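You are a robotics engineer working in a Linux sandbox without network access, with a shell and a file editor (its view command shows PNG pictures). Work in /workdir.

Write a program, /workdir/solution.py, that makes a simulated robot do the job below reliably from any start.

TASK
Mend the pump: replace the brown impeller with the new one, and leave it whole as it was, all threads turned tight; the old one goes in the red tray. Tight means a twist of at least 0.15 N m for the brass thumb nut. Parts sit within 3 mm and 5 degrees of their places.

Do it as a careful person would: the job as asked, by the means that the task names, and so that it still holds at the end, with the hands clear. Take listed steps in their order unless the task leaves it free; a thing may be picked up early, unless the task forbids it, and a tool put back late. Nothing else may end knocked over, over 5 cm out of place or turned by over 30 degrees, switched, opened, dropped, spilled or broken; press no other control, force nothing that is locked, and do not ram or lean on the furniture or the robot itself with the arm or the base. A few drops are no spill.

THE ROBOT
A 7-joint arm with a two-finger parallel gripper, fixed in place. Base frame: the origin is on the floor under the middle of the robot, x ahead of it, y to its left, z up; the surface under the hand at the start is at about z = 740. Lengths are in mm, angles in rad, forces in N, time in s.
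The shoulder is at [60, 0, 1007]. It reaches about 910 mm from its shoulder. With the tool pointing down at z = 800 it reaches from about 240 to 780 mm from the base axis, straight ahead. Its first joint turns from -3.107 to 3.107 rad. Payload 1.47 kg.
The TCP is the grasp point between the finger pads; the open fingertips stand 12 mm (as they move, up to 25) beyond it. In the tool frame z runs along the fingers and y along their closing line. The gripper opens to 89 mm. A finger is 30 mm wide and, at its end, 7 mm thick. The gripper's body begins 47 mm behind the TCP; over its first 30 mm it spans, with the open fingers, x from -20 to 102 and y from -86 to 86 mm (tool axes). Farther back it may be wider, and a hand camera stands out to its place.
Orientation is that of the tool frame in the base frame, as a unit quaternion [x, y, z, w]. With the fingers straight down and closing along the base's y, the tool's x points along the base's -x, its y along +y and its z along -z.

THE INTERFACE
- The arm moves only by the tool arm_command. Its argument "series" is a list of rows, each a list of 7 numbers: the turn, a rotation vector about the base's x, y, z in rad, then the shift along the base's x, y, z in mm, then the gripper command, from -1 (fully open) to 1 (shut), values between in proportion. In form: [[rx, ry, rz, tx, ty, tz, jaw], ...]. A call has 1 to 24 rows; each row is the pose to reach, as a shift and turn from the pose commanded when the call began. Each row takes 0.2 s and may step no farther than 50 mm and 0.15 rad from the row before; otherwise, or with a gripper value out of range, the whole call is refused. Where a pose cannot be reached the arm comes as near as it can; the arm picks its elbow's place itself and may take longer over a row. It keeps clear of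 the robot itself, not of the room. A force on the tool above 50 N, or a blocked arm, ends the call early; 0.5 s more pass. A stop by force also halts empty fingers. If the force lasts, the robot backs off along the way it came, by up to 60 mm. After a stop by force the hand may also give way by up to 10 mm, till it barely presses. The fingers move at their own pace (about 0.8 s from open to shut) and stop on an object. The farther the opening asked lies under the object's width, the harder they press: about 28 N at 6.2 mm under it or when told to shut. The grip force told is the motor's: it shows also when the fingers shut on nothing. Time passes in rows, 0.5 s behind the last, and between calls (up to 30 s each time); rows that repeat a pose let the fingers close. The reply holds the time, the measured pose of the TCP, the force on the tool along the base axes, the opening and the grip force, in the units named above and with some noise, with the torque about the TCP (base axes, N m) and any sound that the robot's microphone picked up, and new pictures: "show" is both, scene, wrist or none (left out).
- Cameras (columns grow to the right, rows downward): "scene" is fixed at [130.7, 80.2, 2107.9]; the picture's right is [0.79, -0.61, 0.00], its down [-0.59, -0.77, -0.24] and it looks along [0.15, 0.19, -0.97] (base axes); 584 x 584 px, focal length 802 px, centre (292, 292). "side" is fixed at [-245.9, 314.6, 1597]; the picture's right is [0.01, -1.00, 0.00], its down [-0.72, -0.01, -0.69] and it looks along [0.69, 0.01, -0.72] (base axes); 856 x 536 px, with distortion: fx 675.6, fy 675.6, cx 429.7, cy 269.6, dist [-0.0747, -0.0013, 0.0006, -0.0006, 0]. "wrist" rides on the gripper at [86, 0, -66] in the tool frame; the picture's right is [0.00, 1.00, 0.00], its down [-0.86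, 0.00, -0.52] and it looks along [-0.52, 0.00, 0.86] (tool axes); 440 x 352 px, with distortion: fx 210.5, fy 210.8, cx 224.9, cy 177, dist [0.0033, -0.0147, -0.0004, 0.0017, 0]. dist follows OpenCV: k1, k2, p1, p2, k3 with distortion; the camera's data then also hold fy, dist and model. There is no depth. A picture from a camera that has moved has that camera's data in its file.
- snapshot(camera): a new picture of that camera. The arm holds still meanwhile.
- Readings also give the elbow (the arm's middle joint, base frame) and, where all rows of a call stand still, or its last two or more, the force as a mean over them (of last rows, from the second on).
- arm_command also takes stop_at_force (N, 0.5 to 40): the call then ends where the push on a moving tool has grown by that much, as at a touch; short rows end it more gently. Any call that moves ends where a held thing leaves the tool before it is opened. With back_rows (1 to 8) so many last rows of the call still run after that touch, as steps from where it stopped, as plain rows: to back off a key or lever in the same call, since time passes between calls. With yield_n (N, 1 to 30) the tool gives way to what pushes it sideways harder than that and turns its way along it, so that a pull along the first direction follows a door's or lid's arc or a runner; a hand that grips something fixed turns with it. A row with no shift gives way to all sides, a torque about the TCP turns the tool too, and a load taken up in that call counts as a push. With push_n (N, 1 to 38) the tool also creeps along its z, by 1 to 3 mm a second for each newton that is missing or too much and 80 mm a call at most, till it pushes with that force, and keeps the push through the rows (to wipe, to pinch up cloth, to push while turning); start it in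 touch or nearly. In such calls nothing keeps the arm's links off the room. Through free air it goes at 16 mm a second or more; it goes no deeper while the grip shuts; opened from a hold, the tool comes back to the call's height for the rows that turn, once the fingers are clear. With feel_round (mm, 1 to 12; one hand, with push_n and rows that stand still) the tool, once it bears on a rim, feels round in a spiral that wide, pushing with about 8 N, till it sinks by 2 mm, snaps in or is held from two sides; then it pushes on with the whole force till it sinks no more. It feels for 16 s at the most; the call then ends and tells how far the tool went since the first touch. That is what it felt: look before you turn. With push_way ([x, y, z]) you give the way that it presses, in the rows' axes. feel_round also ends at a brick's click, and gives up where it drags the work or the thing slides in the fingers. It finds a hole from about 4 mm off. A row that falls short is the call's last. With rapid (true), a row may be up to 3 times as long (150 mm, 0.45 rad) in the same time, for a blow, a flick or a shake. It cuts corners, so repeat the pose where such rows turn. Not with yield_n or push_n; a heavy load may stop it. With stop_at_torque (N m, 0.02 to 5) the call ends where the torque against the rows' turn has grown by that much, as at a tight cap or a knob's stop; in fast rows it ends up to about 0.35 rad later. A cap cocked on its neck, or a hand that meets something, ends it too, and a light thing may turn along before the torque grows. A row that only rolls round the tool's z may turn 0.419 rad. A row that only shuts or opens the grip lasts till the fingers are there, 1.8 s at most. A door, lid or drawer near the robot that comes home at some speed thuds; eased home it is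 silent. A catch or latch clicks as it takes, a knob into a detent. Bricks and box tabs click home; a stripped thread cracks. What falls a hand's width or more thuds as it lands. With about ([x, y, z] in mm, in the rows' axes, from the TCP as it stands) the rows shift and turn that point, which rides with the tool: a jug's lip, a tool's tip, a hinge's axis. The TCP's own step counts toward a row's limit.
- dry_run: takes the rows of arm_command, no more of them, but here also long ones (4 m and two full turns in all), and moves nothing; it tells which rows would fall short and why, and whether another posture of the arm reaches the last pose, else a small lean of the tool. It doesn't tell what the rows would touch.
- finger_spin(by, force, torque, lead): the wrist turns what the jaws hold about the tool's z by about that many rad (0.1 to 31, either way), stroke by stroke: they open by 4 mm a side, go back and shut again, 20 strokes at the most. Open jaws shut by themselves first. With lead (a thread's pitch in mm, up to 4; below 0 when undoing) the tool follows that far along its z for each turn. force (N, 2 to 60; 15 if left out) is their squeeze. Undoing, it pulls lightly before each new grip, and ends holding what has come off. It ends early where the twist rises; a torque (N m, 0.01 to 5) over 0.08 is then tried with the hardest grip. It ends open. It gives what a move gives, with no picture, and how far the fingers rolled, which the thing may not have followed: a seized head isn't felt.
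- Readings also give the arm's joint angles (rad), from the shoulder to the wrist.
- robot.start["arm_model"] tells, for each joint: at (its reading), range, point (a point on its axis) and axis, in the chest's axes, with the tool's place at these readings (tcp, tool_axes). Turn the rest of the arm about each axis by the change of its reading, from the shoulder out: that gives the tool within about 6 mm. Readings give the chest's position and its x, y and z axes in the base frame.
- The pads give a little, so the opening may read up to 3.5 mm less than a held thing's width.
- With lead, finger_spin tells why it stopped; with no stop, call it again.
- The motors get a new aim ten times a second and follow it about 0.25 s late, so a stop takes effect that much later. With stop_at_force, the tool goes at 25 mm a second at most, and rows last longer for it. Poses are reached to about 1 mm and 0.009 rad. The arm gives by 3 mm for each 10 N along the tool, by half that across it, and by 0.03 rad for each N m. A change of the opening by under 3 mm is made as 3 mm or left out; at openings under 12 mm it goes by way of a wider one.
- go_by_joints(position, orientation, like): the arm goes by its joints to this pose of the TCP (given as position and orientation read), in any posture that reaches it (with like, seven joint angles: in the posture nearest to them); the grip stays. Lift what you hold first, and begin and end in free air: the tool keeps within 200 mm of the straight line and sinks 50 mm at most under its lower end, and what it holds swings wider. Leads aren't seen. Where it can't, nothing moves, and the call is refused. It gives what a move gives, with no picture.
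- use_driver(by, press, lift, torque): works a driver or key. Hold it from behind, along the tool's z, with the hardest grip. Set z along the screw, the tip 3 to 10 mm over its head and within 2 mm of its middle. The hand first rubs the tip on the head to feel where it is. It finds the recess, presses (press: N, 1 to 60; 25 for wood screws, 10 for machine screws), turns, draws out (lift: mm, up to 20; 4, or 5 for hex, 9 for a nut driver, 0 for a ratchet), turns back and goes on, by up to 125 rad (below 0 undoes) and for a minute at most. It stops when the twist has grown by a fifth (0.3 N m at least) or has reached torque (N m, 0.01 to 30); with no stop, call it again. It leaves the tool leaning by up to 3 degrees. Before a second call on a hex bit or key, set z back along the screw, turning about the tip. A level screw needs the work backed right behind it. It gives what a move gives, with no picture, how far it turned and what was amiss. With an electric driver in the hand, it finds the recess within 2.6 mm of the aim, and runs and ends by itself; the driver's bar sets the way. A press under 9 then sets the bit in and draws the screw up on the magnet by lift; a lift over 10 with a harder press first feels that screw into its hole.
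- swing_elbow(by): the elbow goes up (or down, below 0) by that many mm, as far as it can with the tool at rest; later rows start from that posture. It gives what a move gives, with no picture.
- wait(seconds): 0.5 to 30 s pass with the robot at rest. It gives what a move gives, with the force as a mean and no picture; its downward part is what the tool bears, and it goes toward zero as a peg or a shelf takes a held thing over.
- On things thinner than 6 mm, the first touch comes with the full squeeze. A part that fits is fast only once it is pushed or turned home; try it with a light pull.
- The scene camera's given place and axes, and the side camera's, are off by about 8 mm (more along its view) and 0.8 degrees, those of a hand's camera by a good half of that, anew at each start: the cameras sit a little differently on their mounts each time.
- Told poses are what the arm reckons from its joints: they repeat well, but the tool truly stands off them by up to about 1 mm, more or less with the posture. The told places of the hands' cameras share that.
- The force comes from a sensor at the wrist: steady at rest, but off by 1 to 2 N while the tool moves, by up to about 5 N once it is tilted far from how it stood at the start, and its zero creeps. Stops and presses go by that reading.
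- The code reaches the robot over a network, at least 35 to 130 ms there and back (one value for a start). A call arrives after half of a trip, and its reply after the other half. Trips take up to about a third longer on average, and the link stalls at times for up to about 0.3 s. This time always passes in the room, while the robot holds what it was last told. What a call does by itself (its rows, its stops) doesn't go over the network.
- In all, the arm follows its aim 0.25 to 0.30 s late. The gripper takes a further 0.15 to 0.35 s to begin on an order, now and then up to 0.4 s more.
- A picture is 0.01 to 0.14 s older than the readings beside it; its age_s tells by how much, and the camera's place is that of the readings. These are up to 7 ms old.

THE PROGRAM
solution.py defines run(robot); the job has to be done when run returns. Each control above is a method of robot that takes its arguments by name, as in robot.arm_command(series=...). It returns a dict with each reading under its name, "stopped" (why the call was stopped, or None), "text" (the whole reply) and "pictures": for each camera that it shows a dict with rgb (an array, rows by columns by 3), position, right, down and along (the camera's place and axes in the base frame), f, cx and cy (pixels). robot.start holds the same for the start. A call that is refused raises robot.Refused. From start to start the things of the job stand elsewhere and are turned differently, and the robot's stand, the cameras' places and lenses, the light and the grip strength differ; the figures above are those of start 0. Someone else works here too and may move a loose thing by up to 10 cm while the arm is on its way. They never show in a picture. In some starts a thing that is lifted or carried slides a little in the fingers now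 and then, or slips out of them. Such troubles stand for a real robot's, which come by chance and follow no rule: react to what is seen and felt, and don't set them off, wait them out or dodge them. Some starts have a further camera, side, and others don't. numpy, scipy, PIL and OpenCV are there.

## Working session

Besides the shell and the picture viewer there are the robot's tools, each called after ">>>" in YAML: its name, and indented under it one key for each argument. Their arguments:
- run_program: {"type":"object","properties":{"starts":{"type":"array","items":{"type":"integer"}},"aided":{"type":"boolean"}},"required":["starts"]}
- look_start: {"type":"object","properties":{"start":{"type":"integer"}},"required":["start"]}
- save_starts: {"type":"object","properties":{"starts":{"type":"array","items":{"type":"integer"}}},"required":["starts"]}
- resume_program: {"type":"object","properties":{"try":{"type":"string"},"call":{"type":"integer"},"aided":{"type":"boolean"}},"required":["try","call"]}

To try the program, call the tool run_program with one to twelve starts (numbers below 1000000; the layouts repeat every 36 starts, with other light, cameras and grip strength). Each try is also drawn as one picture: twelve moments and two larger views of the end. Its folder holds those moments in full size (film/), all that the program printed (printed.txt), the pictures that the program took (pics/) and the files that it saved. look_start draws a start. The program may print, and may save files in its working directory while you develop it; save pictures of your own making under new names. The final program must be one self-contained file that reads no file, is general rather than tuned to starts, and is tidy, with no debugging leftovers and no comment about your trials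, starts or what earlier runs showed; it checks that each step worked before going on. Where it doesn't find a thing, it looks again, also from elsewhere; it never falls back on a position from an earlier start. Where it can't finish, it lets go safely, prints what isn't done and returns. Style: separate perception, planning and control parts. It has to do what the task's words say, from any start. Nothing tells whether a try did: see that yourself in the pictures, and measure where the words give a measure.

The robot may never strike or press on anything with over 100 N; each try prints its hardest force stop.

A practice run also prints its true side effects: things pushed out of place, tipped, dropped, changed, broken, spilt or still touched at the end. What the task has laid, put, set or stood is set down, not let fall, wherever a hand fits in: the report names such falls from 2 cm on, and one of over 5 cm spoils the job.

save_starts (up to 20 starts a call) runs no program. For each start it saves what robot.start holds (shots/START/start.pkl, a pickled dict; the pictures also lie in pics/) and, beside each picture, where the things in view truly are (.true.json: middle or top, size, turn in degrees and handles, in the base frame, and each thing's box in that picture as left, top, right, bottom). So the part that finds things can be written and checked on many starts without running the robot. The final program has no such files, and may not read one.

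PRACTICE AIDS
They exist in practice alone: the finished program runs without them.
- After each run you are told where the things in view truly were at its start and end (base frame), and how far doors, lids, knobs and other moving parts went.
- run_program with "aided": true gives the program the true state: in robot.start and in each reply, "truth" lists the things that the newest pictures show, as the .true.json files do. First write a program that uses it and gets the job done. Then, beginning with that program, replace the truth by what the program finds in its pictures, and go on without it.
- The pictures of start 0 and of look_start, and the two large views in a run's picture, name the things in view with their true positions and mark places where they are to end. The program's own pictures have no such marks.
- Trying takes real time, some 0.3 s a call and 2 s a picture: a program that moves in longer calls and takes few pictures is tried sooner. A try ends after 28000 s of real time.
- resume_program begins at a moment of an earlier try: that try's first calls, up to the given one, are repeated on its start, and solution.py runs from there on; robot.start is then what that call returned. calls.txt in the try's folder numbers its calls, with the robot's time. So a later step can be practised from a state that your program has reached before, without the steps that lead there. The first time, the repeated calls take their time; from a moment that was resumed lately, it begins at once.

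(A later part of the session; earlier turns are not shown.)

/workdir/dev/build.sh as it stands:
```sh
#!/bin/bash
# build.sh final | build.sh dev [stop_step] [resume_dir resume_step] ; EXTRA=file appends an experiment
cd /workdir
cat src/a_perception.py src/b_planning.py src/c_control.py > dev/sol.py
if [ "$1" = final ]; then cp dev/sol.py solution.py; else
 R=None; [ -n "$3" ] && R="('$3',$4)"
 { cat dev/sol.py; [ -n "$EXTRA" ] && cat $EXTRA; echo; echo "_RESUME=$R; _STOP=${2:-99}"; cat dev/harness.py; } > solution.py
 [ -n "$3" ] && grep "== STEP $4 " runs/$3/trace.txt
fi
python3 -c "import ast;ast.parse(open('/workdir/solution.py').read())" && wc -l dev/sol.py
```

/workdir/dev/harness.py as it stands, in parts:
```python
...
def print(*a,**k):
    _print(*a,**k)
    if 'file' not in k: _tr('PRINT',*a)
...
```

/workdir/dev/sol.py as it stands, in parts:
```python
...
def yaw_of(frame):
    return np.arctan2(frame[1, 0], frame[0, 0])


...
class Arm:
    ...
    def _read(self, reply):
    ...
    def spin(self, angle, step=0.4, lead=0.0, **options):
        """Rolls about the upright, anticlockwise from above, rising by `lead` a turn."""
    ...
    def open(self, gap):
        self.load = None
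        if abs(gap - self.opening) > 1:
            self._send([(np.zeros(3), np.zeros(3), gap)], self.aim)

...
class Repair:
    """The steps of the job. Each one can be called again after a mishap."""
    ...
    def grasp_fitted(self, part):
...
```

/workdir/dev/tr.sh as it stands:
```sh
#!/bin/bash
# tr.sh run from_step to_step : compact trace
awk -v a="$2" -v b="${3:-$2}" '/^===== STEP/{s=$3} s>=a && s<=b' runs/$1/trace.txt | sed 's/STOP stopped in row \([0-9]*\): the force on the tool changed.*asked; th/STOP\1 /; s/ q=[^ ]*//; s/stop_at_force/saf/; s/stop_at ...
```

```bash
cd /workdir && W=170 dev/tr.sh 018_start0 10 11 | grep -v "spot\|PIC\|trim" | cut -c1-150 | awk 'NR<=200' | grep -v "fit_nut.open\|grip.open" | head -120
```

```text
===== STEP 10 screw on the second nut after call 297 real 685s
298 pick_up.open t=517.6 n=1 p=[321.1,462.6,934.3] r=45.5 F=[-0.1,0.3,-0.3] Tz=-0.02 g=34.8/0.0 m[-0.15,0.28,-0.28]
299 travel.move t=520.6 n=12 p=[468.3,169.3,936.1] r=45.5 F=[-0.5,0.4,-0.3] Tz=-0.02 g=34.8/0.0 m[-0.05,-0.05,-0.39]
301 travel.move t=522.9 n=7 p=[510.3,211.5,798.7] r=45.5 F=[0.1,0.5,0.1] Tz=-0.01 g=34.8/0.1 
 fit pick_up [510.82 211.39 740.89] yaw=-44.7 tilt=0.0 e=0.93 c=0.81 sh=0.81 S=0.83 d [ 0.08 -0.06 0.59]
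303 grasp.move t=523.8 n=1 p=[510.4,211.6,783.7] r=45.5 F=[-0.3,0.3,0.1] Tz=-0.02 g=34.8/0.1 
304 touch.rise t=525.5 n=5 p=[510.5,211.6,768.5] r=45.5 F=[-0.3,0.5,0.1] Tz=-0.02 g=34.8/0.1 {saf: 5} 
 grasped thumb nut [-0.42 0. 27.91] 89.96
309 pick_up.rise t=531.3 n=3 p=[510.8,211.9,783.9] r=45.3 F=[-0.2,0.5,-0.3] Tz=-0.02 g=22.8/27.7 
310 travel.move t=535.9 n=20 p=[279.3,419.0,939.3] r=45.3 F=[-0.1,0.3,-0.6] Tz=-0.02 g=22.8/26.7 m[-0.33,0.57,-0.52]
312 insert.move t=537.5 n=3 p=[281.8,501.1,919.0] r=45.3 F=[-0.3,0.4,-0.1] Tz=-0.01 g=22.8/27.6 
 fit measure_pump [322.5 461.32 746.18] yaw=-44.7 tilt=0.0 e=0.83 c=0.96 sh=0.39 S=0.81 d [ 0.52 -0.07 -0.02]
 fit measure_held [281.63 500.35 891.08] yaw=-44.7 tilt=0.0 e=0.78 c=1.00 sh=0.73 S=0.78 d [ 0.12 -0.45 -0.01]
 in_hand thumb nut [-0.66 0.41 27.92] 89.96 0.0
314 insert.move t=538.6 n=1 p=[282.0,501.5,911.3] r=45.3 F=[-0.4,0.4,-0.1] Tz=-0.02 g=22.8/27.5 
318 touch.rise t=543.3 n=9 p=[282.7,501.2,905.5] r=45.3 F=[-1.0,0.7,0.0] Tz=-0.01 g=22.8/27.2 {saf: 3} STOP8 e commanded pose now lies on the ro 
 above_seat thumb nut 6.38 [-0.15 -0.24]
 above_seat thumb nut 6.38 [-0.15 -0.24]
319 fit_nut.spin t=545.5 n=8 p=[282.5,500.6,905.2] r=-88.9 F=[-1.9,-2.9,2.3] Tz=0.01 g=22.8/27.0 {push_n: 3} 
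321 fit_nut.spin t=550.6 n=14 p=[283.4,501.3,904.5] r=-138.5 F=[-0.4,0.2,-0.1] Tz=-0.02 g=34.8/0.0 
 above_seat thumb nut 5.18 [0.72 1.66]
323 fit_nut.spin t=558.1 n=19 p=[282.8,501.8,903.2] r=-88.2 F=[-2.2,2.2,-0.1] Tz=0.0 g=22.8/27.3 {sat: 0.08} 
325 fit_nut.spin t=563.2 n=14 p=[283.2,501.2,902.8] r=-138.5 F=[-0.5,0.4,0.1] Tz=-0.02 g=34.8/0.0 
 above_seat thumb nut 3.68 [0.73 1.3 ]
327 fit_nut.spin t=570.0 n=19 p=[283.0,501.2,902.0] r=-88.2 F=[-0.1,0.5,0.1] Tz=0.0 g=22.0/27.1 {sat: 0.08} 
329 fit_nut.spin t=574.7 n=14 p=[283.2,501.4,902.7] r=-138.5 F=[-0.6,0.3,0.1] Tz=-0.02 g=35.2/0.1 
 above_seat thumb nut 3.08 [0.79 1.22]
331 fit_nut.spin t=583.7 n=19 p=[283.2,501.3,901.2] r=-88.4 F=[-0.5,0.3,-0.2] Tz=0.0 g=22.8/26.8 {sat: 0.08} 
333 fit_nut.spin t=588.4 n=14 p=[282.3,501.1,901.2] r=-138.4 F=[-0.5,0.6,-0.1] Tz=-0.03 g=34.8/0.1 
 above_seat thumb nut 1.58 [0.63 1.3 ]
335 fit_nut.spin t=597.9 n=23 p=[283.0,501.2,900.4] r=116.7 F=[-0.2,0.4,0.0] Tz=-0.02 g=22.8/26.9 {sat: 0.08} 
336 fit_nut.spin t=603.6 n=23 p=[282.9,500.9,900.1] r=12.1 F=[-0.2,0.5,0.0] Tz=-0.04 g=22.8/27.4 {sat: 0.08} 
337 fit_nut.spin t=609.0 n=22 p=[283.0,501.0,899.9] r=-88.1 F=[-0.1,0.5,-0.1] Tz=-0.02 g=22.8/27.6 {sat: 0.08} 
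339 fit_nut.spin t=613.9 n=14 p=[283.4,501.3,900.1] r=-138.9 F=[-0.4,0.3,0.0] Tz=-0.03 g=34.8/0.0 
 above_seat thumb nut 0.98 [0.82 1.36]
341 fit_nut.spin t=621.1 n=23 p=[283.1,500.6,899.8] r=116.7 F=[-0.6,0.9,-0.1] Tz=-0.04 g=22.4/27.8 {sat: 0.08} 
342 fit_nut.spin t=627.5 n=23 p=[282.6,501.1,899.6] r=11.8 F=[-0.4,0.7,0.2] Tz=-0.04 g=22.4/27.1 {sat: 0.08} 
343 fit_nut.spin t=632.6 n=22 p=[283.1,501.8,899.2] r=-88.1 F=[-0.3,0.5,0.0] Tz=-0.02 g=22.4/27.1 {sat: 0.08} 
345 fit_nut.spin t=637.5 n=14 p=[283.7,501.0,899.1] r=-138.5 F=[-0.4,0.1,0.1] Tz=-0.03 g=34.4/0.0 
 above_seat thumb nut -0.02 [0.66 1.24]
347 fit_nut.spin t=646.2 n=23 p=[283.2,501.3,898.8] r=116.5 F=[-0.4,0.2,0.1] Tz=-0.01 g=22.8/26.7 {sat: 0.08} 
348 fit_nut.spin t=651.4 n=23 p=[283.1,501.4,898.3] r=12.1 F=[-0.8,0.3,-0.1] Tz=-0.05 g=22.8/27.4 {sat: 0.08} 
349 fit_nut.spin t=657.3 n=22 p=[283.2,501.3,898.0] r=-88.1 F=[-0.7,0.4,0.2] Tz=-0.04 g=22.8/26.8 {sat: 0.08} 
351 fit_nut.spin t=661.9 n=14 p=[283.6,501.1,898.3] r=-138.5 F=[-0.3,0.5,0.2] Tz=-0.03 g=34.4/0.1 
 above_seat thumb nut -0.72 [0.7 1.47]
353 fit_nut.spin t=670.7 n=23 p=[283.0,501.4,898.1] r=116.8 F=[-0.8,0.5,-0.2] Tz=-0.02 g=22.8/26.6 {sat: 0.08} 
354 fit_nut.spin t=674.5 n=23 p=[283.0,501.4,897.9] r=52.2 F=[-0.5,0.1,0.3] Tz=-0.11 g=22.8/27.1 {sat: 0.08} STOP stopped in row 15: the torque grew b
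355 fit_nut.rest t=675.8 n=3 p=[283.0,501.4,897.9] r=52.3 F=[-0.3,0.2,0.2] Tz=-0.09 g=22.8/27.0 m[-0.49,0.34,0.18]
356 fit_nut.spin t=676.6 n=1 p=[283.0,501.4,897.9] r=50.3 F=[-0.2,0.3,0.3] Tz=-0.03 g=22.8/27.1 
357 fit_nut.rest t=677.9 n=3 p=[283.0,501.4,897.9] r=50.2 F=[-0.2,0.3,0.3] Tz=-0.07 g=22.8/26.8 m[-0.56,0.46,0.18]
358 fit_nut.spin t=678.7 n=1 p=[283.0,501.4,897.9] r=48.2 F=[-0.4,0.3,0.0] Tz=0.09 g=22.8/27.2 
359 fit_nut.rest t=680.0 n=3 p=[283.0,501.4,897.9] r=47.9 F=[-0.5,0.4,0.1] Tz=0.02 g=22.8/26.7 m[-0.51,0.45,0.07]
360 fit_nut.spin t=680.8 n=1 p=[283.0,501.4,897.9] r=45.8 F=[-0.3,0.7,0.5] Tz=0.13 g=22.8/27.6 
361 fit_nut.rest t=682.1 n=3 p=[283.0,501.4,897.9] r=45.7 F=[-0.6,0.7,0.3] Tz=0.08 g=22.8/26.6 m[-0.38,0.56,0.38]
362 fit_nut.spin t=682.9 n=1 p=[283.0,501.5,897.9] r=43.4 F=[-0.5,-0.1,0.2] Tz=0.17 g=22.8/26.9 
363 fit_nut.rest t=684.2 n=3 p=[283.0,501.5,897.9] r=43.2 F=[-0.6,-0.6,0.5] Tz=-0.02 g=22.8/27.1 m[-0.48,0.07,0.29]
364 fit_nut.spin t=685.0 n=1 p=[283.1,501.3,897.8] r=41.2 F=[-0.2,0.3,0.2] Tz=0.13 g=22.8/26.9 
365 fit_nut.rest t=686.2 n=3 p=[283.1,501.3,897.8] r=41.1 F=[-0.6,0.3,0.2] Tz=0.11 g=22.8/26.4 m[-0.4,0.25,0.22]
366 fit_nut.spin t=687.1 n=1 p=[283.1,501.3,897.7] r=38.7 F=[-0.6,0.3,0.2] Tz=0.1 g=22.8/26.8 
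367 fit_nut.rest t=688.4 n=3 p=[283.1,501.3,897.6] r=38.6 F=[-0.4,0.4,0.4] Tz=0.07 g=22.8/27.4 m[-0.55,0.31,0.36]
368 fit_nut.spin t=689.2 n=1 p=[283.1,501.3,897.4] r=36.4 F=[-0.9,0.5,0.3] Tz=0.08 g=22.8/27.0 
369 fit_nut.rest t=690.5 n=3 p=[283.1,501.3,897.4] r=36.4 F=[-0.9,0.4,0.2] Tz=0.01 g=22.8/26.7 m[-0.76,0.55,0.3]
370 fit_nut.spin t=692.1 n=1 p=[283.1,501.2,897.3] r=34.1 F=[-0.1,1.6,0.0] Tz=0.08 g=22.8/25.7 
371 fit_nut.rest t=694.1 n=3 p=[283.1,501.2,897.3] r=34.0 F=[-0.2,1.4,-2.2] Tz=0.01 g=22.8/26.8 m[-0.34,0.82,-0.19]
372 fit_nut.spin t=695.0 n=1 p=[283.1,501.0,897.0] r=32.0 F=[-0.3,0.7,-2.6] Tz=0.1 g=22.4/26.5 
373 fit_nut.rest t=696.2 n=3 p=[283.1,501.1,897.0] r=31.7 F=[-0.3,0.5,-3.1] Tz=0.01 g=22.4/26.1 m[-0.51,0.29,-2.81]
374 fit_nut.spin t=697.1 n=1 p=[283.1,501.1,897.1] r=29.8 F=[-0.5,0.1,-3.2] Tz=0.09 g=22.4/26.0 
375 fit_nut.rest t=698.3 n=3 p=[283.1,501.1,897.1] r=29.7 F=[-0.9,0.4,-2.9] Tz=0.0 g=22.4/26.0 m[-0.71,0.19,-3.21]
376 fit_nut.spin t=699.2 n=1 p=[283.0,501.1,897.1] r=27.5 F=[-0.3,0.3,-3.0] Tz=0.15 g=22.4/25.1 
377 fit_nut.rest t=700.4 n=3 p=[283.1,501.1,897.1] r=27.3 F=[-0.8,0.2,-2.6] Tz=-0.04 g=22.4/25.8 m[-0.51,0.32,-2.93]
378 fit_nut.spin t=701.3 n=1 p=[283.2,501.2,897.1] r=25.0 F=[0.3,1.1,-3.0] Tz=0.16 g=22.0/25.8 
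379 fit_nut.rest t=702.5 n=3 p=[283.2,501.2,897.1] r=24.8 F=[0.4,1.2,-2.8] Tz=0.1 g=22.0/25.9 m[0.3,1.29,-2.93]
380 fit_nut.spin t=703.4 n=1 p=[283.3,501.3,897.1] r=23.0 F=[-0.5,0.7,-2.8] Tz=0.24 g=22.0/26.1 
381 fit_nut.rest t=704.6 n=3 p=[283.3,501.3,897.1] r=22.7 F=[-0.2,0.8,-3.0] Tz=0.07 g=22.0/26.5 m[-0.31,0.68,-2.95]
382 fit_nut.spin t=705.5 n=1 p=[283.5,501.5,897.1] r=20.6 F=[-0.2,1.0,-2.8] Tz=0.23 g=22.4/26.1 
383 fit_nut.rest t=706.7 n=3 p=[283.5,501.5,897.1] r=20.4 F=[0.0,1.4,-3.0] Tz=0.11 g=22.4/26.4 m[-0.15,1.26,-3.05]
384 fit_nut.spin t=707.6 n=1 p=[283.4,501.1,897.2] r=18.4 F=[0.4,1.3,-3.0] Tz=0.18 g=22.4/26.1 
385 fit_nut.rest t=708.8 n=3 p=[283.4,501.1,897.2] r=18.2 F=[0.2,1.3,-3.0] Tz=0.09 g=22.4/25.8 m[0.34,1.43,-3.2]
386 leave.open t=710.9 n=1 p=[282.7,500.5,897.3] r=17.7 F=[-0.8,0.4,0.4] Tz=-0.03 g=35.2/0.1 m[-0.46,0.47,-1.99]
387 leave.move t=712.8 n=6 p=[283.1,500.8,925.5] r=45.4 F=[-0.7,0.4,0.3] Tz=-0.03 g=35.2/0.1 
===== STEP 11 screw on the first nut after call 387 real 1123s
388 travel.move t=715.4 n=10 p=[46.9,507.6,936.4] r=45.3 F=[-0.6,0.0,0.2] Tz=-0.03 g=35.2/0.2 m[-1.08,0.22,0.18]
390 travel.move t=717.6 n=7 p=[89.6,550.3,800.0] r=45.3 F=[-0.6,0.7,0.5] Tz=-0.04 g=35.2/0.1 
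 fit pick_up [ 89.55 550.91 740.5 ] yaw=-44.8 tilt=0.0 e=0.92 c=1.00 sh=0.81 S=0.92 d [ 0.05 -0.12 -0. ]
392 grasp.move t=718.6 n=1 p=[89.2,550.6,783.5] r=45.4 F=[-0.7,0.3,0.6] Tz=-0.03 g=35.2/0.0 
393 touch.rise t=721.2 n=6 p=[90.2,550.8,769.7] r=45.3 F=[-0.4,0.4,0.5] Tz=-0.03 g=35.2/0.0 {saf: 5} 
 grasped thumb nut [-0.26 0. 27.8 ] 90.04
398 pick_up.rise t=727.1 n=3 p=[89.1,551.3,783.5] r=45.3 F=[-0.6,0.2,0.1] Tz=-0.03 g=22.8/26.7 
399 travel.move t=731.1 n=17 p=[280.3,418.7,940.3] r=45.3 F=[-0.6,0.4,0.1] Tz=-0.04 g=22.8/27.2 m[-0.43,0.21,-0.03]
401 insert.move t=732.7 n=3 p=[361.1,420.3,920.7] r=43.7 F=[-0.7,0.4,0.3] Tz=-0.03 g=22.8/26.7 
 fit measure_pump [322.38 459.79 746.13] yaw=-46.3 tilt=0.0 e=0.80 c=0.99 sh=0.42 S=0.80 d [-0.03 -0.51 -0.07]
 fit measure_held [361.19 419.62 892.89] yaw=-46.4 tilt=0.3 e=0.61 c=1.00 sh=0.73 S=0.61 d [ 0.45 -0.49 -0.01]
 in_hand thumb nut [-0.28 0.67 27.81] 90.04 0.11
403 insert.move t=733.7 n=1 p=[360.7,420.3,912.2] r=43.7 F=[-0.4,0.1,0.0] Tz=-0.03 g=22.8/27.2 
407 touch.rise t=739.2 n=9 p=[360.9,419.8,905.3] r=43.7 F=[-0.6,0.0,0.7] Tz=-0.03 g=22.8/26.8 {saf: 3} STOP9 e commanded pose now lies on the ro 
 above_seat thumb nut 6.29 [ 0.13 -0.15]
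 above_seat thumb nut 6.29 [ 0.13 -0.15]
408 fit_nut.spin t=741.7 n=9 p=[360.7,419.5,904.9] r=-100.4 F=[-2.1,-2.6,3.6] Tz=-0.01 g=22.8/27.0 {push_n: 3} 
410 fit_nut.spin t=747.0 n=14 p=[361.0,420.2,903.8] r=-150.8 F=[-0.2,0.4,0.2] Tz=-0.04 g=34.8/0.1 
 above_seat thumb nut 4.69 [-0.11 1.57]
412 fit_nut.spin t=755.0 n=19 p=[360.6,419.8,903.1] r=-100.6 F=[-0.5,0.7,0.6] Tz=-0.04 g=22.8/27.4 {sat: 0.08} 
414 fit_nut.spin t=759.7 n=14 p=[361.1,420.0,903.1] r=-150.7 F=[-0.3,0.6,0.1] Tz=-0.04 g=34.8/0.1 
 above_seat thumb nut 4.29 [-0.28 1.51]
416 fit_nut.spin t=768.1 n=19 p=[360.7,420.2,902.3] r=-100.3 F=[-0.2,0.8,0.5] Tz=-0.03 g=22.4/27.3 {sat: 0.08} 
418 fit_nut.spin t=773.0 n=14 p=[360.1,421.0,902.7] r=-150.5 F=[-0.5,0.4,0.4] Tz=-0.03 g=34.4/0.0 
 above_seat thumb nut 3.89 [-0.15 1.8 ]
420 fit_nut.spin t=781.0 n=19 p=[360.8,420.6,902.0] r=-100.6 F=[-0.2,0.7,3.0] Tz=-0.02 g=22.8/26.8 {sat: 0.08} 
422 fit_nut.spin t=785.7 n=14 p=[360.5,420.5,901.2] r=-150.9 F=[-0.2,0.7,0.3] Tz=-0.04 g=34.8/0.1 
 above_seat thumb nut 2.09 [-0.27 1.81]
424 fit_nut.spin t=793.8 n=19 p=[360.8,420.1,900.5] r=-100.3 F=[-0.2,0.7,0.3] Tz=-0.03 g=22.8/27.2 {sat: 0.08} 
426 fit_nut.spin t=798.5 n=14 p=[360.8,420.2,901.1] r=-150.8 F=[-0.5,0.5,0.0] Tz=-0.03 g=34.8/0.1 
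 above_seat thumb nut 1.99 [-0.21 1.67]
428 fit_nut.spin t=804.9 n=19 p=[360.5,420.2,900.4] r=-100.4 F=[-0.1,0.8,0.8] Tz=-0.03 g=22.4/26.9 {sat: 0.08} 
430 fit_nut.spin t=809.8 n=14 p=[361.0,420.3,900.2] r=-150.9 F=[-0.2,0.5,0.5] Tz=-0.04 g=34.4/0.1 
 above_seat thumb nut 0.89 [-0.09 1.87]
432 fit_nut.spin t=818.7 n=23 p=[360.6,419.8,899.4] r=104.5 F=[-0.3,0.3,0.4] Tz=-0.04 g=22.8/27.3 {sat: 0.08} 
433 fit_nut.spin t=825.5 n=23 p=[360.2,420.3,899.2] r=-0.1 F=[0.0,0.6,0.4] Tz=-0.03 g=22.8/27.4 {sat: 0.08} 
434 fit_nut.spin t=831.0 n=22 p=[360.7,420.8,898.7] r=-100.3 F=[-0.1,0.3,0.4] Tz=-0.03 g=22.8/26.9 {sat: 0.08} 
436 fit_nut.spin t=835.6 n=14 p=[360.8,420.1,898.4] r=-150.7 F=[-0.1,0.0,0.4] Tz=-0.03 g=34.8/0.0 
 above_seat thumb nut 0.29 [-0.68 1.41]
```

```bash
cd /workdir && cut -c1-330 runs/008_start5/printed.txt | head -30; echo; cut -c1-330 runs/007_start5/printed.txt | sed -n 8,22p; cat dev/e4.py
```

```text
finger_spin: t=159.2 p=[361.1 424.  902.6] phi=-144.8 z=[5.82 8.14] F=[0.0, -0.1, -0.1] T=[0.01, 0.0, -0.01] gap=34.8 ff=0.0 q=[0.3, 0.288, 0.707, 1.951, -0.225, 0.97, -2.644] stop=None
      mean force: [-0.03, -0.01, 0.03] | fingers rolled: -15.533 | strokes: 6
[array([283., 504., 878.]), array([362., 424., 882.])] 86.23953151702881
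finger_spin: t=228.9 p=[361.6 423.3 909.9] phi=-114.3 z=[-5.8  20.06] F=[-0.2, -0.2, -0.3] T=[0.03, -0.01, -0.01] gap=22.9 ff=27.4 q=[-0.012, 0.398, 1.065, 1.937, -0.389, 1.023, -3.065] stop=it has come off its thread and is still held
      fingers rolled: -16.232 | strokes: 6 | stopped: it has come off its thread and is still held
[array([283., 503., 878.]), array([363., 424., 890.])] 82.83534026145935
go: t=230.1 p=[361.4 423.  913.1] phi=-114.3 z=[-5.8  20.06] F=[-0.2, -0.2, -0.3] T=[0.02, -0.01, -0.01] gap=22.9 ff=17.2 q=[-0.016, 0.394, 1.07, 1.934, -0.384, 1.03, -3.068] stop=None
      mean force: [-0.11, -0.22, -0.33]
go: t=231.3 p=[361.4 422.7 943. ] phi=-114.3 z=[-5.8  20.06] F=[0.0, -0.3, -0.4] T=[0.04, 0.02, -0.01] gap=22.9 ff=17.5 q=[-0.103, 0.396, 1.183, 1.887, -0.391, 1.115, -3.061] stop=None
      mean force: [-0.15, -0.49, 0.03]

go: t=49.1 p=[180.7 520.4 800.4] phi=135.0 z=[0. 0.] F=[0.1, 0.2, 0.0] T=[-0.04, 0.01, -0.01] gap=70.5 ff=0.0 q=[1.147, 0.447, 0.209, 1.97, -0.134, 0.738, -0.92] stop=None
go: t=50.9 p=[180.4 519.5 949.6] phi=90.0 z=[2.83 2.83] F=[0.0, -0.2, 0.2] T=[0.01, 0.0, 0.0] gap=70.5 ff=0.1 q=[1.208, 0.225, 0.148, 1.817, -0.04, 1.1, -0.199] stop=None
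go: t=52.7 p=[322.2 463.9 940.5] phi=45.0 z=[ 4.46 -0.32] F=[0.3, -0.1, -0.3] T=[0.01, 0.05, -0.01] gap=70.5 ff=0.2 q=[1.066, 0.23, -0.01, 1.831, -0.002, 1.079, 0.271] stop=None
go: t=54.2 p=[362.2 424.  930.3] phi=45.0 z=[ 4.46 -0.32] F=[-0.2, -0.1, 0.2] T=[0.01, -0.02, 0.0] gap=34.5 ff=0.0 q=[0.995, 0.201, -0.044, 1.902, 0.005, 1.037, 0.161] stop=None
go: t=56.1 p=[362.  424.2 898.2] phi=45.0 z=[ 4.46 -0.32] F=[0.2, 0.0, 0.0] T=[0.0, 0.04, -0.01] gap=34.5 ff=0.0 q=[0.99, 0.237, -0.038, 1.95, 0.007, 0.953, 0.162] stop=None
      mean force: [0.33, -0.11, -0.08]
finger_spin: t=92.2 p=[361.4 424.5 899.8] phi=44.9 z=[ 6.75 -5.87] F=[-0.1, -0.2, -0.1] T=[0.03, 0.0, 0.0] gap=34.8 ff=0.0 q=[0.808, 0.239, 0.161, 1.944, -0.058, 0.96, 0.213] stop=None
      mean force: [-0.09, -0.22, -0.04] | fingers rolled: -6.283 | strokes: 4
def run(robot):
    a=A(robot)
    for k in range(3):
        t=time.time()
        a.call('finger_spin',by=-31,force=20,lead=-1.25); a.snap(); print(things(a.log[-1][1]).get('brass thumb nut'), time.time()-t)
        if a.o['finger_force']>3: break
    a.sync(); a.jaw=a.jaw_for(a.o['finger_gap']-6)
    a.go(a.p+[0,0,3],hold=2); a.snap()
    a.go(a.p+[0,0,30],hold=2); a.snap()
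    a.save()
```

```bash
cd /workdir && cat shots/11/pics/*wrist*.true.json | head -c 1500; ls shots/11 shots/11/pics; tail -30 runs/018_start11/printed.txt | cut -c1-400
```

```text
{"time_s": 0.0, "things": [{"name": "grey pump cover", "centre": [216.0, 569.0, 878.0], "size": [134.0, 78.0, 24.0], "yaw": -45.0, "tilt": 0, "foot_top_z": [866.0, 890.0], "box": [297, 174, 360, 217]}, {"name": "new impeller", "centre": [107.0, 660.0, 761.0], "size": [54.0, 54.0, 31.0], "yaw": -169.0, "tilt": 0, "foot_top_z": [746.0, 777.0], "box": [347, 114, 374, 139]}, {"name": "brass thumb nut", "centre": [176.0, 609.0, 878.0], "size": [23.0, 23.0, 15.0], "yaw": -45.0, "tilt": 0, "foot_top_z": [871.0, 886.0], "box": [350, 178, 367, 192]}, {"name": "brass thumb nut", "centre": [255.0, 530.0, 878.0], "size": [23.0, 23.0, 15.0], "yaw": -45.0, "tilt": 0, "foot_top_z": [871.0, 886.0], "box": [301, 211, 313, 224]}, {"name": "black strainer", "centre": [216.0, 569.0, 887.0], "size": [52.0, 52.0, 32.0], "yaw": -45.0, "tilt": 0, "foot_top_z": [871.0, 903.0], "box": [316, 188, 351, 219]}, {"name": "pump scrap", "top": [385.0, 484.0, 750.0], "size": [124.0, 94.0], "yaw": -45.0}, {"name": "blue cooler pump", "centre": [222.0, 576.0, 814.0], "size": [170.0, 138.0, 136.0], "yaw": -45.0, "tilt": 0, "foot_top_z": [746.0, 882.0], "box": [267, 129, 359, 221]}]}shots/11:
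pics
start.pkl

shots/11/pics:
000_scene.json
000_scene.png
000_scene.true.json
000_side.json
000_side.png
000_side.true.json
000_wrist.json
000_wrist.png
000_wrist.true.json
While trying to press on the new impeller: the new impeller is not to be seen.
While trying to press on the new impeller: the new impeller is not to be seen.
While trying to press on the new impeller: the new impeller is not to be seen.
```

```bash
cd /workdir && cat > dev/x1.py <<'EOF'
def _exp(self, nut):
    arm=self.arm
    self.grasp_fitted(nut)
    arm.open(0); arm.load=None
    def tr(tag):
        o=arm.robot.snapshot(camera='wrist')
        ts=[t for t in o['truth'] if 'nut' in t['name']]
        t=min(ts,key=lambda t:np.linalg.norm(np.array(t['centre'][:2])-arm.tool[:2,3])) if ts else None
        p=[t for t in o['truth'] if 'cooler' in t['name']]
        print(tag,'tool',round(np.degrees(yaw_of(arm.tool)),1),'nut',t and (t['yaw'],t['centre'][2]),'pump',p and p[0]['yaw'],'T',arm.torque[2],'g',arm.gap,'z',arm.tool[2,3],'F',arm.force)
    tr('start')
    for k in range(8):
        arm.spin(0.06); tr('undo')
    arm.spin(0.6,0.2); tr('undo')
    arm.spin(-0.6,0.2); tr('do')
    for k in range(18):
        arm.spin(-0.06); tr('do')
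    for k in range(8):
        arm.spin(0.06); tr('undo')
    arm.spin(1.2,0.2); tr('undo')
    o=arm.robot.finger_spin(by=5,torque=0.25,lead=1,force=25); arm._read(o); arm.aim=arm.tool; arm.opening=arm.gap
    print(o['text'][-400:]); tr('spun')
    arm.open(0); tr('grip')
    for k in range(10):
        arm.spin(0.06); tr('undo')
    raise SystemExit
Repair.take_off=_exp
EOF
EXTRA=dev/x1.py dev/build.sh dev 5 018_start11 4
```

```text
===== STEP 4 take off the first nut after call 47 real 90s
1213 dev/sol.py
```

>>> resume_program:
  try: "018_start11"
  call: 47
  aided: true

```text
start 11: the program ran to its end; ended at 153 s after 111 calls; force stops 0; side effects: pump nut1 is still touched; picture: runs/019_start11/film.png
truly, at the start (base frame, mm): grey pump cover middle [216.0, 569.0, 878.0], turned -45.0 degrees; new impeller middle [107.0, 660.0, 761.0], turned -169.0 degrees; brass thumb nut middle [176.0, 609.0, 878.0], turned -45.0 degrees; brass thumb nut middle [255.0, 530.0, 878.0], turned -45.0 degrees; black strainer middle [216.0, 569.0, 887.0], turned -45.0 degrees; pump scrap top [385.0, 484.0, 750.0], turned -45.0 degrees; blue cooler pump middle [222.0, 576.0, 814.0], turned -45.0 degrees
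truly, at the end (base frame, mm): grey pump cover middle [216.0, 569.0, 878.0], turned -45.0 degrees; new impeller middle [108.0, 660.0, 761.0], turned -169.0 degrees; brass thumb nut middle [177.0, 609.0, 878.0], turned -45.0 degrees; brass thumb nut middle [256.0, 530.0, 878.0], turned -30.0 degrees; black strainer middle [292.0, 397.0, 762.0], turned -45.0 degrees; brown impeller middle [216.0, 569.0, 866.0], turned -45.0 degrees; pump scrap top [386.0, 484.0, 750.0], turned -45.0 degrees; blue cooler pump middle [223.0, 576.0, 814.0], turned -45.0 degrees; grey tray middle [244.0, 541.0, 747.0], turned -45.0 degrees; red tray middle [386.0, 484.0, 755.0], turned -45.0 degrees; pump leaflet middle [475.0, 732.0, 873.0], turned -46.0 degrees
 pump -45.0 T 0.16 g 22.4 z 897.5 F [0.  0.2 0.2]
do tool 17.9 nut (-55.0, 878.0) pump -45.0 T 0.25 g 22.4 z 897.5 F [ 0.1 -0.2  0. ]
do tool 14.8 nut (-57.0, 878.0) pump -45.0 T 0.3 g 22.4 z 897.5 F [ 0.5 -0.1  0. ]
do tool 11.3 nut (-58.0, 878.0) pump -45.0 T 0.23 g 22.8 z 897.5 F [-0.2 -0.2 -0.1]
undo tool 13.7 nut (-58.0, 878.0) pump -45.0 T -0.1 g 22.4 z 897.5 F [-0.2 -2.3  0.1]
undo tool 17.1 nut (-58.0, 878.0) pump -45.0 T -0.15 g 22.0 z 897.5 F [ 0.2  0.9 -0.2]
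undo tool 20.7 nut (-56.0, 878.0) pump -45.0 T -0.26 g 22.4 z 897.5 F [0.4 0.8 0. ]
undo tool 24.0 nut (-53.0, 878.0) pump -45.0 T -0.12 g 22.4 z 897.5 F [0.  1.  0.2]
undo tool 27.5 nut (-49.0, 878.0) pump -45.0 T -0.15 g 22.4 z 897.5 F [ 0.1  0.4 -0.3]
undo tool 31.0 nut (-46.0, 878.0) pump -45.0 T -0.04 g 22.4 z 897.5 F [0.1 0.5 0. ]
undo tool 34.6 nut (-42.0, 878.0) pump -45.0 T -0.07 g 22.4 z 897.5 F [0.  0.5 0. ]
undo tool 38.2 nut (-39.0, 878.0) pump -45.0 T -0.07 g 22.4 z 897.6 F [-0.2  0.5  0.4]
undo tool 107.1 nut (30.0, 879.0) pump -45.0 T -0.03 g 22.4 z 898.0 F [-2.3 -0.2  1.1]
 0.3, -0.1]
mean force: [0.33, 0.39, -0.01]
wrist_torque: [-0.05, 0.01, -0.01]
finger_gap: 34.3
finger_force: 0.1
joint angles: [1.471, 0.391, -0.293, 1.752, 0.127, 1.016, 0.897]
elbow: [91.0, 155.9, 1259.1]
chest position: [0.0, 0.1, 1007.0]
chest axes: [[1.0, 0.0, 0.0], [0.0, 1.0, 0.0], [0.0, 0.0, 1.0]]
fingers rolled: 1.466
strokes: 3
stopped: the twist at the wrist rose to the torque asked for
spun tool 13.4 nut (-60.0, 878.0) pump -45.0 T -0.01 g 34.3 z 897.4 F [ 0.33  0.39 -0.01]
grip tool 13.4 nut (-60.0, 878.0) pump -45.0 T -0.02 g 22.4 z 897.4 F [0.24 0.37 0.05]
undo tool 16.6 nut (-60.0, 878.0) pump -45.0 T -0.22 g 22.4 z 897.4 F [ 1.7  1.4 -0.1]
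undo tool 20.0 nut (-58.0, 878.0) pump -45.0 T -0.18 g 22.4 z 897.4 F [0.9 0.3 0.1]
undo tool 23.7 nut (-54.0, 878.0) pump -45.0 T -0.23 g 22.4 z 897.4 F [1.  0.3 0.1]
undo tool 27.1 nut (-51.0, 878.0) pump -45.0 T -0.16 g 22.4 z 897.4 F [0.  0.6 0.5]
undo tool 30.4 nut (-47.0, 878.0) pump -45.0 T -0.15 g 22.4 z 897.4 F [0.5 1.  0. ]
undo tool 34.0 nut (-44.0, 878.0) pump -45.0 T 0.01 g 22.4 z 897.4 F [0.  0.5 0.3]
undo tool 37.3 nut (-40.0, 878.0) pump -45.0 T 0.0 g 22.4 z 897.4 F [-0.3  0.8 -0.1]
undo tool 40.7 nut (-37.0, 878.0) pump -45.0 T 0.03 g 22.4 z 897.4 F [-0.3  0.8  0.1]
undo tool 44.3 nut (-33.0, 878.0) pump -45.0 T -0.04 g 22.4 z 897.4 F [ 0.7 -0.1 -0.1]
undo tool 47.6 nut (-30.0, 878.0) pump -45.0 T -0.03 g 22.4 z 897.4 F [-0.4  0.  -0.4]
```

```bash
cd /workdir && cut -c1-120 runs/019_start11/printed.txt | head -36
```

```text
start tool 44.9 nut (-45.0, 878.0) pump -45.0 T -0.05 g 22.8 z 897.7 F [-2.25 -0.29  0.74]
undo tool 48.3 nut (-42.0, 878.0) pump -45.0 T -0.1 g 22.8 z 897.7 F [-2.8  0.   0.4]
undo tool 52.0 nut (-38.0, 878.0) pump -45.0 T -0.07 g 22.8 z 897.7 F [-3.2 -1.2  0.2]
undo tool 55.3 nut (-35.0, 878.0) pump -45.0 T -0.01 g 22.8 z 897.7 F [-3.2 -0.1 -0.1]
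undo tool 58.7 nut (-32.0, 878.0) pump -45.0 T -0.03 g 22.8 z 897.7 F [-3.   0.   0.3]
undo tool 62.1 nut (-28.0, 878.0) pump -45.0 T -0.01 g 22.8 z 897.7 F [-1.1  0.3  0.3]
undo tool 65.7 nut (-25.0, 878.0) pump -45.0 T -0.03 g 22.8 z 897.7 F [-2.5 -0.3  0.1]
undo tool 69.2 nut (-21.0, 878.0) pump -45.0 T -0.03 g 22.8 z 897.7 F [-3.  -0.8  0.4]
undo tool 72.5 nut (-18.0, 879.0) pump -45.0 T -0.03 g 22.8 z 897.7 F [-2.4 -0.4  0.1]
undo tool 107.0 nut (17.0, 879.0) pump -45.0 T -0.03 g 22.8 z 897.8 F [-3.3 -0.3  0.3]
do tool 72.6 nut (-18.0, 879.0) pump -45.0 T 0.01 g 22.8 z 897.7 F [-3.5 -0.1  0.2]
do tool 69.2 nut (-21.0, 878.0) pump -45.0 T -0.01 g 22.8 z 897.7 F [-1.3  0.5  0.2]
do tool 65.7 nut (-25.0, 878.0) pump -45.0 T 0.0 g 22.8 z 897.7 F [-0.4 -0.2  0. ]
do tool 62.3 nut (-28.0, 878.0) pump -45.0 T 0.01 g 22.8 z 897.7 F [-0.2  0.4 -0.2]
do tool 59.0 nut (-31.0, 878.0) pump -45.0 T 0.01 g 22.8 z 897.7 F [-0.3  0.5  0.1]
do tool 55.5 nut (-35.0, 878.0) pump -45.0 T 0.04 g 22.8 z 897.7 F [-0.3  0.3  0.1]
do tool 52.0 nut (-38.0, 878.0) pump -45.0 T 0.06 g 22.8 z 897.7 F [0.1 0.2 0.2]
do tool 48.7 nut (-42.0, 878.0) pump -45.0 T 0.07 g 22.8 z 897.7 F [-0.1  0.2  0.1]
do tool 45.4 nut (-45.0, 878.0) pump -45.0 T 0.12 g 22.8 z 897.7 F [-0.1  0.1  0. ]
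do tool 41.8 nut (-48.0, 878.0) pump -45.0 T 0.08 g 22.8 z 897.7 F [ 0.4 -0.2  0.4]
do tool 38.7 nut (-49.0, 878.0) pump -45.0 T 0.12 g 22.8 z 897.5 F [ 0.3 -0.1  0.1]
do tool 35.2 nut (-49.0, 878.0) pump -45.0 T 0.1 g 22.8 z 897.5 F [0.2 0.4 0.2]
do tool 31.4 nut (-49.0, 878.0) pump -45.0 T 0.06 g 22.8 z 897.5 F [0.2 0.3 0.2]
do tool 28.4 nut (-49.0, 878.0) pump -45.0 T 0.12 g 22.4 z 897.5 F [0.4 0.  0. ]
do tool 25.0 nut (-51.0, 878.0) pump -45.0 T 0.17 g 22.4 z 897.5 F [0.4 0.4 0.2]
do tool 21.6 nut (-53.0, 878.0) pump -45.0 T 0.16 g 22.4 z 897.5 F [0.  0.2 0.2]
do tool 17.9 nut (-55.0, 878.0) pump -45.0 T 0.25 g 22.4 z 897.5 F [ 0.1 -0.2  0. ]
do tool 14.8 nut (-57.0, 878.0) pump -45.0 T 0.3 g 22.4 z 897.5 F [ 0.5 -0.1  0. ]
do tool 11.3 nut (-58.0, 878.0) pump -45.0 T 0.23 g 22.8 z 897.5 F [-0.2 -0.2 -0.1]
undo tool 13.7 nut (-58.0, 878.0) pump -45.0 T -0.1 g 22.4 z 897.5 F [-0.2 -2.3  0.1]
undo tool 17.1 nut (-58.0, 878.0) pump -45.0 T -0.15 g 22.0 z 897.5 F [ 0.2  0.9 -0.2]
undo tool 20.7 nut (-56.0, 878.0) pump -45.0 T -0.26 g 22.4 z 897.5 F [0.4 0.8 0. ]
undo tool 24.0 nut (-53.0, 878.0) pump -45.0 T -0.12 g 22.4 z 897.5 F [0.  1.  0.2]
undo tool 27.5 nut (-49.0, 878.0) pump -45.0 T -0.15 g 22.4 z 897.5 F [ 0.1  0.4 -0.3]
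undo tool 31.0 nut (-46.0, 878.0) pump -45.0 T -0.04 g 22.4 z 897.5 F [0.1 0.5 0. ]
undo tool 34.6 nut (-42.0, 878.0) pump -45.0 T -0.07 g 22.4 z 897.5 F [0.  0.5 0. ]
```

```bash
cd /workdir && W=170 dev/tr.sh 018_start2 5 5 | grep -v "spot\|PIC\|trim" | head -40 | tail -32; grep "== STEP" runs/018_start0/trace.txt runs/017_start0/trace.txt | cut -c1-110
```

```text
124 unscrew.spin t=216.9 n=8 p=[283.4,501.4,899.3] r=-139.5 F=[0.3,0.1,0.4] Tz=-0.03 g=22.7/16.4 
125 unscrew.rest t=218.1 n=3 p=[283.4,501.4,899.3] r=-139.5 F=[0.1,0.1,0.1] Tz=0.02 g=22.7/17.0 m[0.21,0.05,0.26]
126 free.unscrew t=219.3 n=3 p=[283.4,501.4,899.3] r=-139.5 F=[0.4,1.3,-4.8] Tz=0.02 g=22.7/17.1 m[0.57,1.5,-4.16]
127 free.unscrew t=220.1 n=1 p=[283.4,501.4,899.3] r=-139.5 F=[-0.4,-0.6,0.1] Tz=-0.01 g=22.7/16.4 
128 unscrew.open t=221.2 n=1 p=[283.4,501.5,899.4] r=-139.6 F=[-0.1,0.0,0.1] Tz=-0.01 g=35.3/0.0 m[-0.1,-0.16,-0.2]
129 unscrew.spin t=224.6 n=14 p=[283.1,500.5,899.6] r=-89.0 F=[-0.4,0.2,0.1] Tz=0.0 g=35.3/0.0 
130 grip.open t=226.7 n=1 p=[283.1,500.6,899.6] r=-88.9 F=[0.2,0.1,0.2] Tz=-0.02 g=22.7/16.9 m[0.17,0.08,0.19]
131 unscrew.spin t=230.1 n=14 p=[283.0,500.7,900.4] r=-139.3 F=[-2.5,1.9,0.4] Tz=-0.02 g=22.4/16.8 
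132 unscrew.rest t=231.3 n=3 p=[283.0,500.7,900.4] r=-139.3 F=[-2.4,1.9,0.5] Tz=-0.02 g=22.4/17.1 m[-2.39,1.92,0.39]
133 free.unscrew t=232.4 n=3 p=[283.1,500.6,900.4] r=-139.3 F=[-2.1,2.8,-1.3] Tz=-0.02 g=22.4/16.1 m[-2.11,2.87,-1.31]
134 free.unscrew t=233.2 n=1 p=[283.1,500.6,900.4] r=-139.5 F=[-1.2,1.2,0.2] Tz=0.02 g=22.4/16.3 
135 unscrew.open t=234.4 n=1 p=[283.4,500.5,900.4] r=-139.5 F=[0.0,0.2,0.2] Tz=-0.01 g=34.7/0.0 m[-0.24,0.49,0.11]
136 unscrew.spin t=237.8 n=14 p=[283.6,500.9,900.5] r=-89.1 F=[0.1,0.1,0.3] Tz=0.0 g=34.7/0.1 
137 grip.open t=240.1 n=1 p=[283.2,501.0,900.5] r=-88.9 F=[-0.2,0.1,0.2] Tz=0.02 g=22.4/16.8 m[-0.24,0.15,0.16]
138 unscrew.spin t=243.6 n=14 p=[283.4,500.9,901.5] r=-139.4 F=[1.6,2.7,0.1] Tz=-0.02 g=22.4/16.4 
139 unscrew.rest t=244.8 n=3 p=[283.4,500.8,901.5] r=-139.4 F=[1.5,2.2,0.1] Tz=0.0 g=22.4/16.5 m[1.51,2.37,0.16]
140 free.unscrew t=246.0 n=3 p=[283.4,500.8,901.5] r=-139.4 F=[0.7,0.6,-1.8] Tz=0.03 g=22.4/16.0 m[0.67,0.77,-1.33]
141 free.rise t=248.7 n=11 p=[282.9,502.3,920.8] r=-139.4 F=[-0.3,-0.3,-1.4] Tz=0.01 g=16.5/0.1 {saf: 38} 
PRINT While trying to take off the second nut: the part slipped out of the fingers.
142 recover.open t=249.9 n=1 p=[283.2,501.2,918.8] r=-139.4 tl=0.6 F=[-0.2,0.0,0.1] Tz=-0.01 g=28.0/0.1 m[-0.03,0.1,0.35]
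143 recover.move t=250.9 n=2 p=[283.1,500.6,937.2] r=-139.4 tl=0.6 F=[0.0,0.1,0.2] Tz=-0.01 g=28.0/0.2 
144 pick_up.open t=252.1 n=1 p=[283.2,500.6,937.3] r=-139.4 tl=0.6 F=[0.0,0.0,0.1] Tz=-0.01 g=34.7/0.0 m[-0.01,0.05,0.11]
145 travel.move t=256.7 n=20 p=[234.4,462.6,976.5] r=64.0 F=[0.0,0.1,0.2] Tz=0.0 g=34.7/0.0 
146 travel.move t=259.7 n=12 p=[209.5,444.3,996.9] r=-14.3 F=[-0.1,-0.3,0.2] Tz=0.0 g=34.7/0.0 m[-0.09,-0.05,0.25]
148 travel.move t=262.9 n=12 p=[294.4,349.7,996.4] r=60.3 F=[-0.2,0.0,0.3] Tz=-0.01 g=34.7/0.1 m[0.0,-0.2,0.23]
150 travel.move t=265.4 n=9 p=[413.6,316.5,996.5] r=111.9 F=[-0.2,0.1,0.1] Tz=0.0 g=34.7/0.0 m[0.16,-0.06,0.24]
152 travel.move t=267.6 n=7 p=[514.7,293.2,996.6] r=146.0 F=[-0.1,0.1,0.2] Tz=-0.01 g=34.7/0.0 m[0.22,0.05,0.3]
154 travel.move t=270.1 n=9 p=[550.1,192.9,996.8] r=94.6 F=[-0.2,0.0,0.1] Tz=0.0 g=34.7/0.0 m[-0.19,-0.2,0.18]
156 travel.move t=273.8 n=9 p=[576.4,455.7,936.9] r=44.7 F=[-0.2,0.2,0.5] Tz=-0.01 g=34.7/0.1 m[-0.15,0.5,0.5]
158 travel.move t=276.0 n=7 p=[599.7,427.6,936.7] r=84.5 F=[0.0,0.0,0.0] Tz=-0.01 g=34.7/0.0 m[-0.14,-0.03,0.04]
160 travel.move t=278.6 n=11 p=[595.1,472.5,880.2] r=44.6 F=[-0.1,0.5,0.3] Tz=-0.01 g=34.7/0.1 out of reach,approached as far as the arm can: row 9 (row 9: the arm is str
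161 travel.move t=279.4 n=2 p=[596.3,473.8,869.2] r=44.7 F=[0.0,0.4,0.1] Tz=-0.01 g=34.7/0.1 out of reach,approached as far as the arm can: row 1 (row 1: the arm is stret
runs/018_start0/trace.txt:===== STEP 0 find the pump after call 0 real 0s
runs/018_start0/trace.txt:===== STEP 1 find the new impeller and the red tray after call 47 real 68s
runs/018_start0/trace.txt:===== STEP 2 take off the strainer after call 57 real 90s
runs/018_start0/trace.txt:===== STEP 3 bring the pump into reach after call 75 real 120s
runs/018_start0/trace.txt:===== STEP 4 take off the first nut after call 75 real 120s
runs/018_start0/trace.txt:===== STEP 5 take off the second nut after call 143 real 309s
runs/018_start0/trace.txt:===== STEP 6 take off the cover after call 213 real 548s
runs/018_start0/trace.txt:===== STEP 7 put the brown impeller in the red tray after call 231 real 574s
runs/018_start0/trace.txt:===== STEP 8 press on the new impeller after call 249 real 602s
runs/018_start0/trace.txt:===== STEP 9 put on the cover after call 275 real 655s
runs/018_start0/trace.txt:===== STEP 10 screw on the second nut after call 297 real 685s
runs/018_start0/trace.txt:===== STEP 11 screw on the first nut after call 387 real 1123s
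runs/018_start0/trace.txt:===== STEP 12 put the pump back in its place after call 472 real 1426s
runs/018_start0/trace.txt:===== STEP 13 press on the strainer after call 472 real 1426s
runs/017_start0/trace.txt:===== STEP 0 find the pump after call 0 real 0s
```

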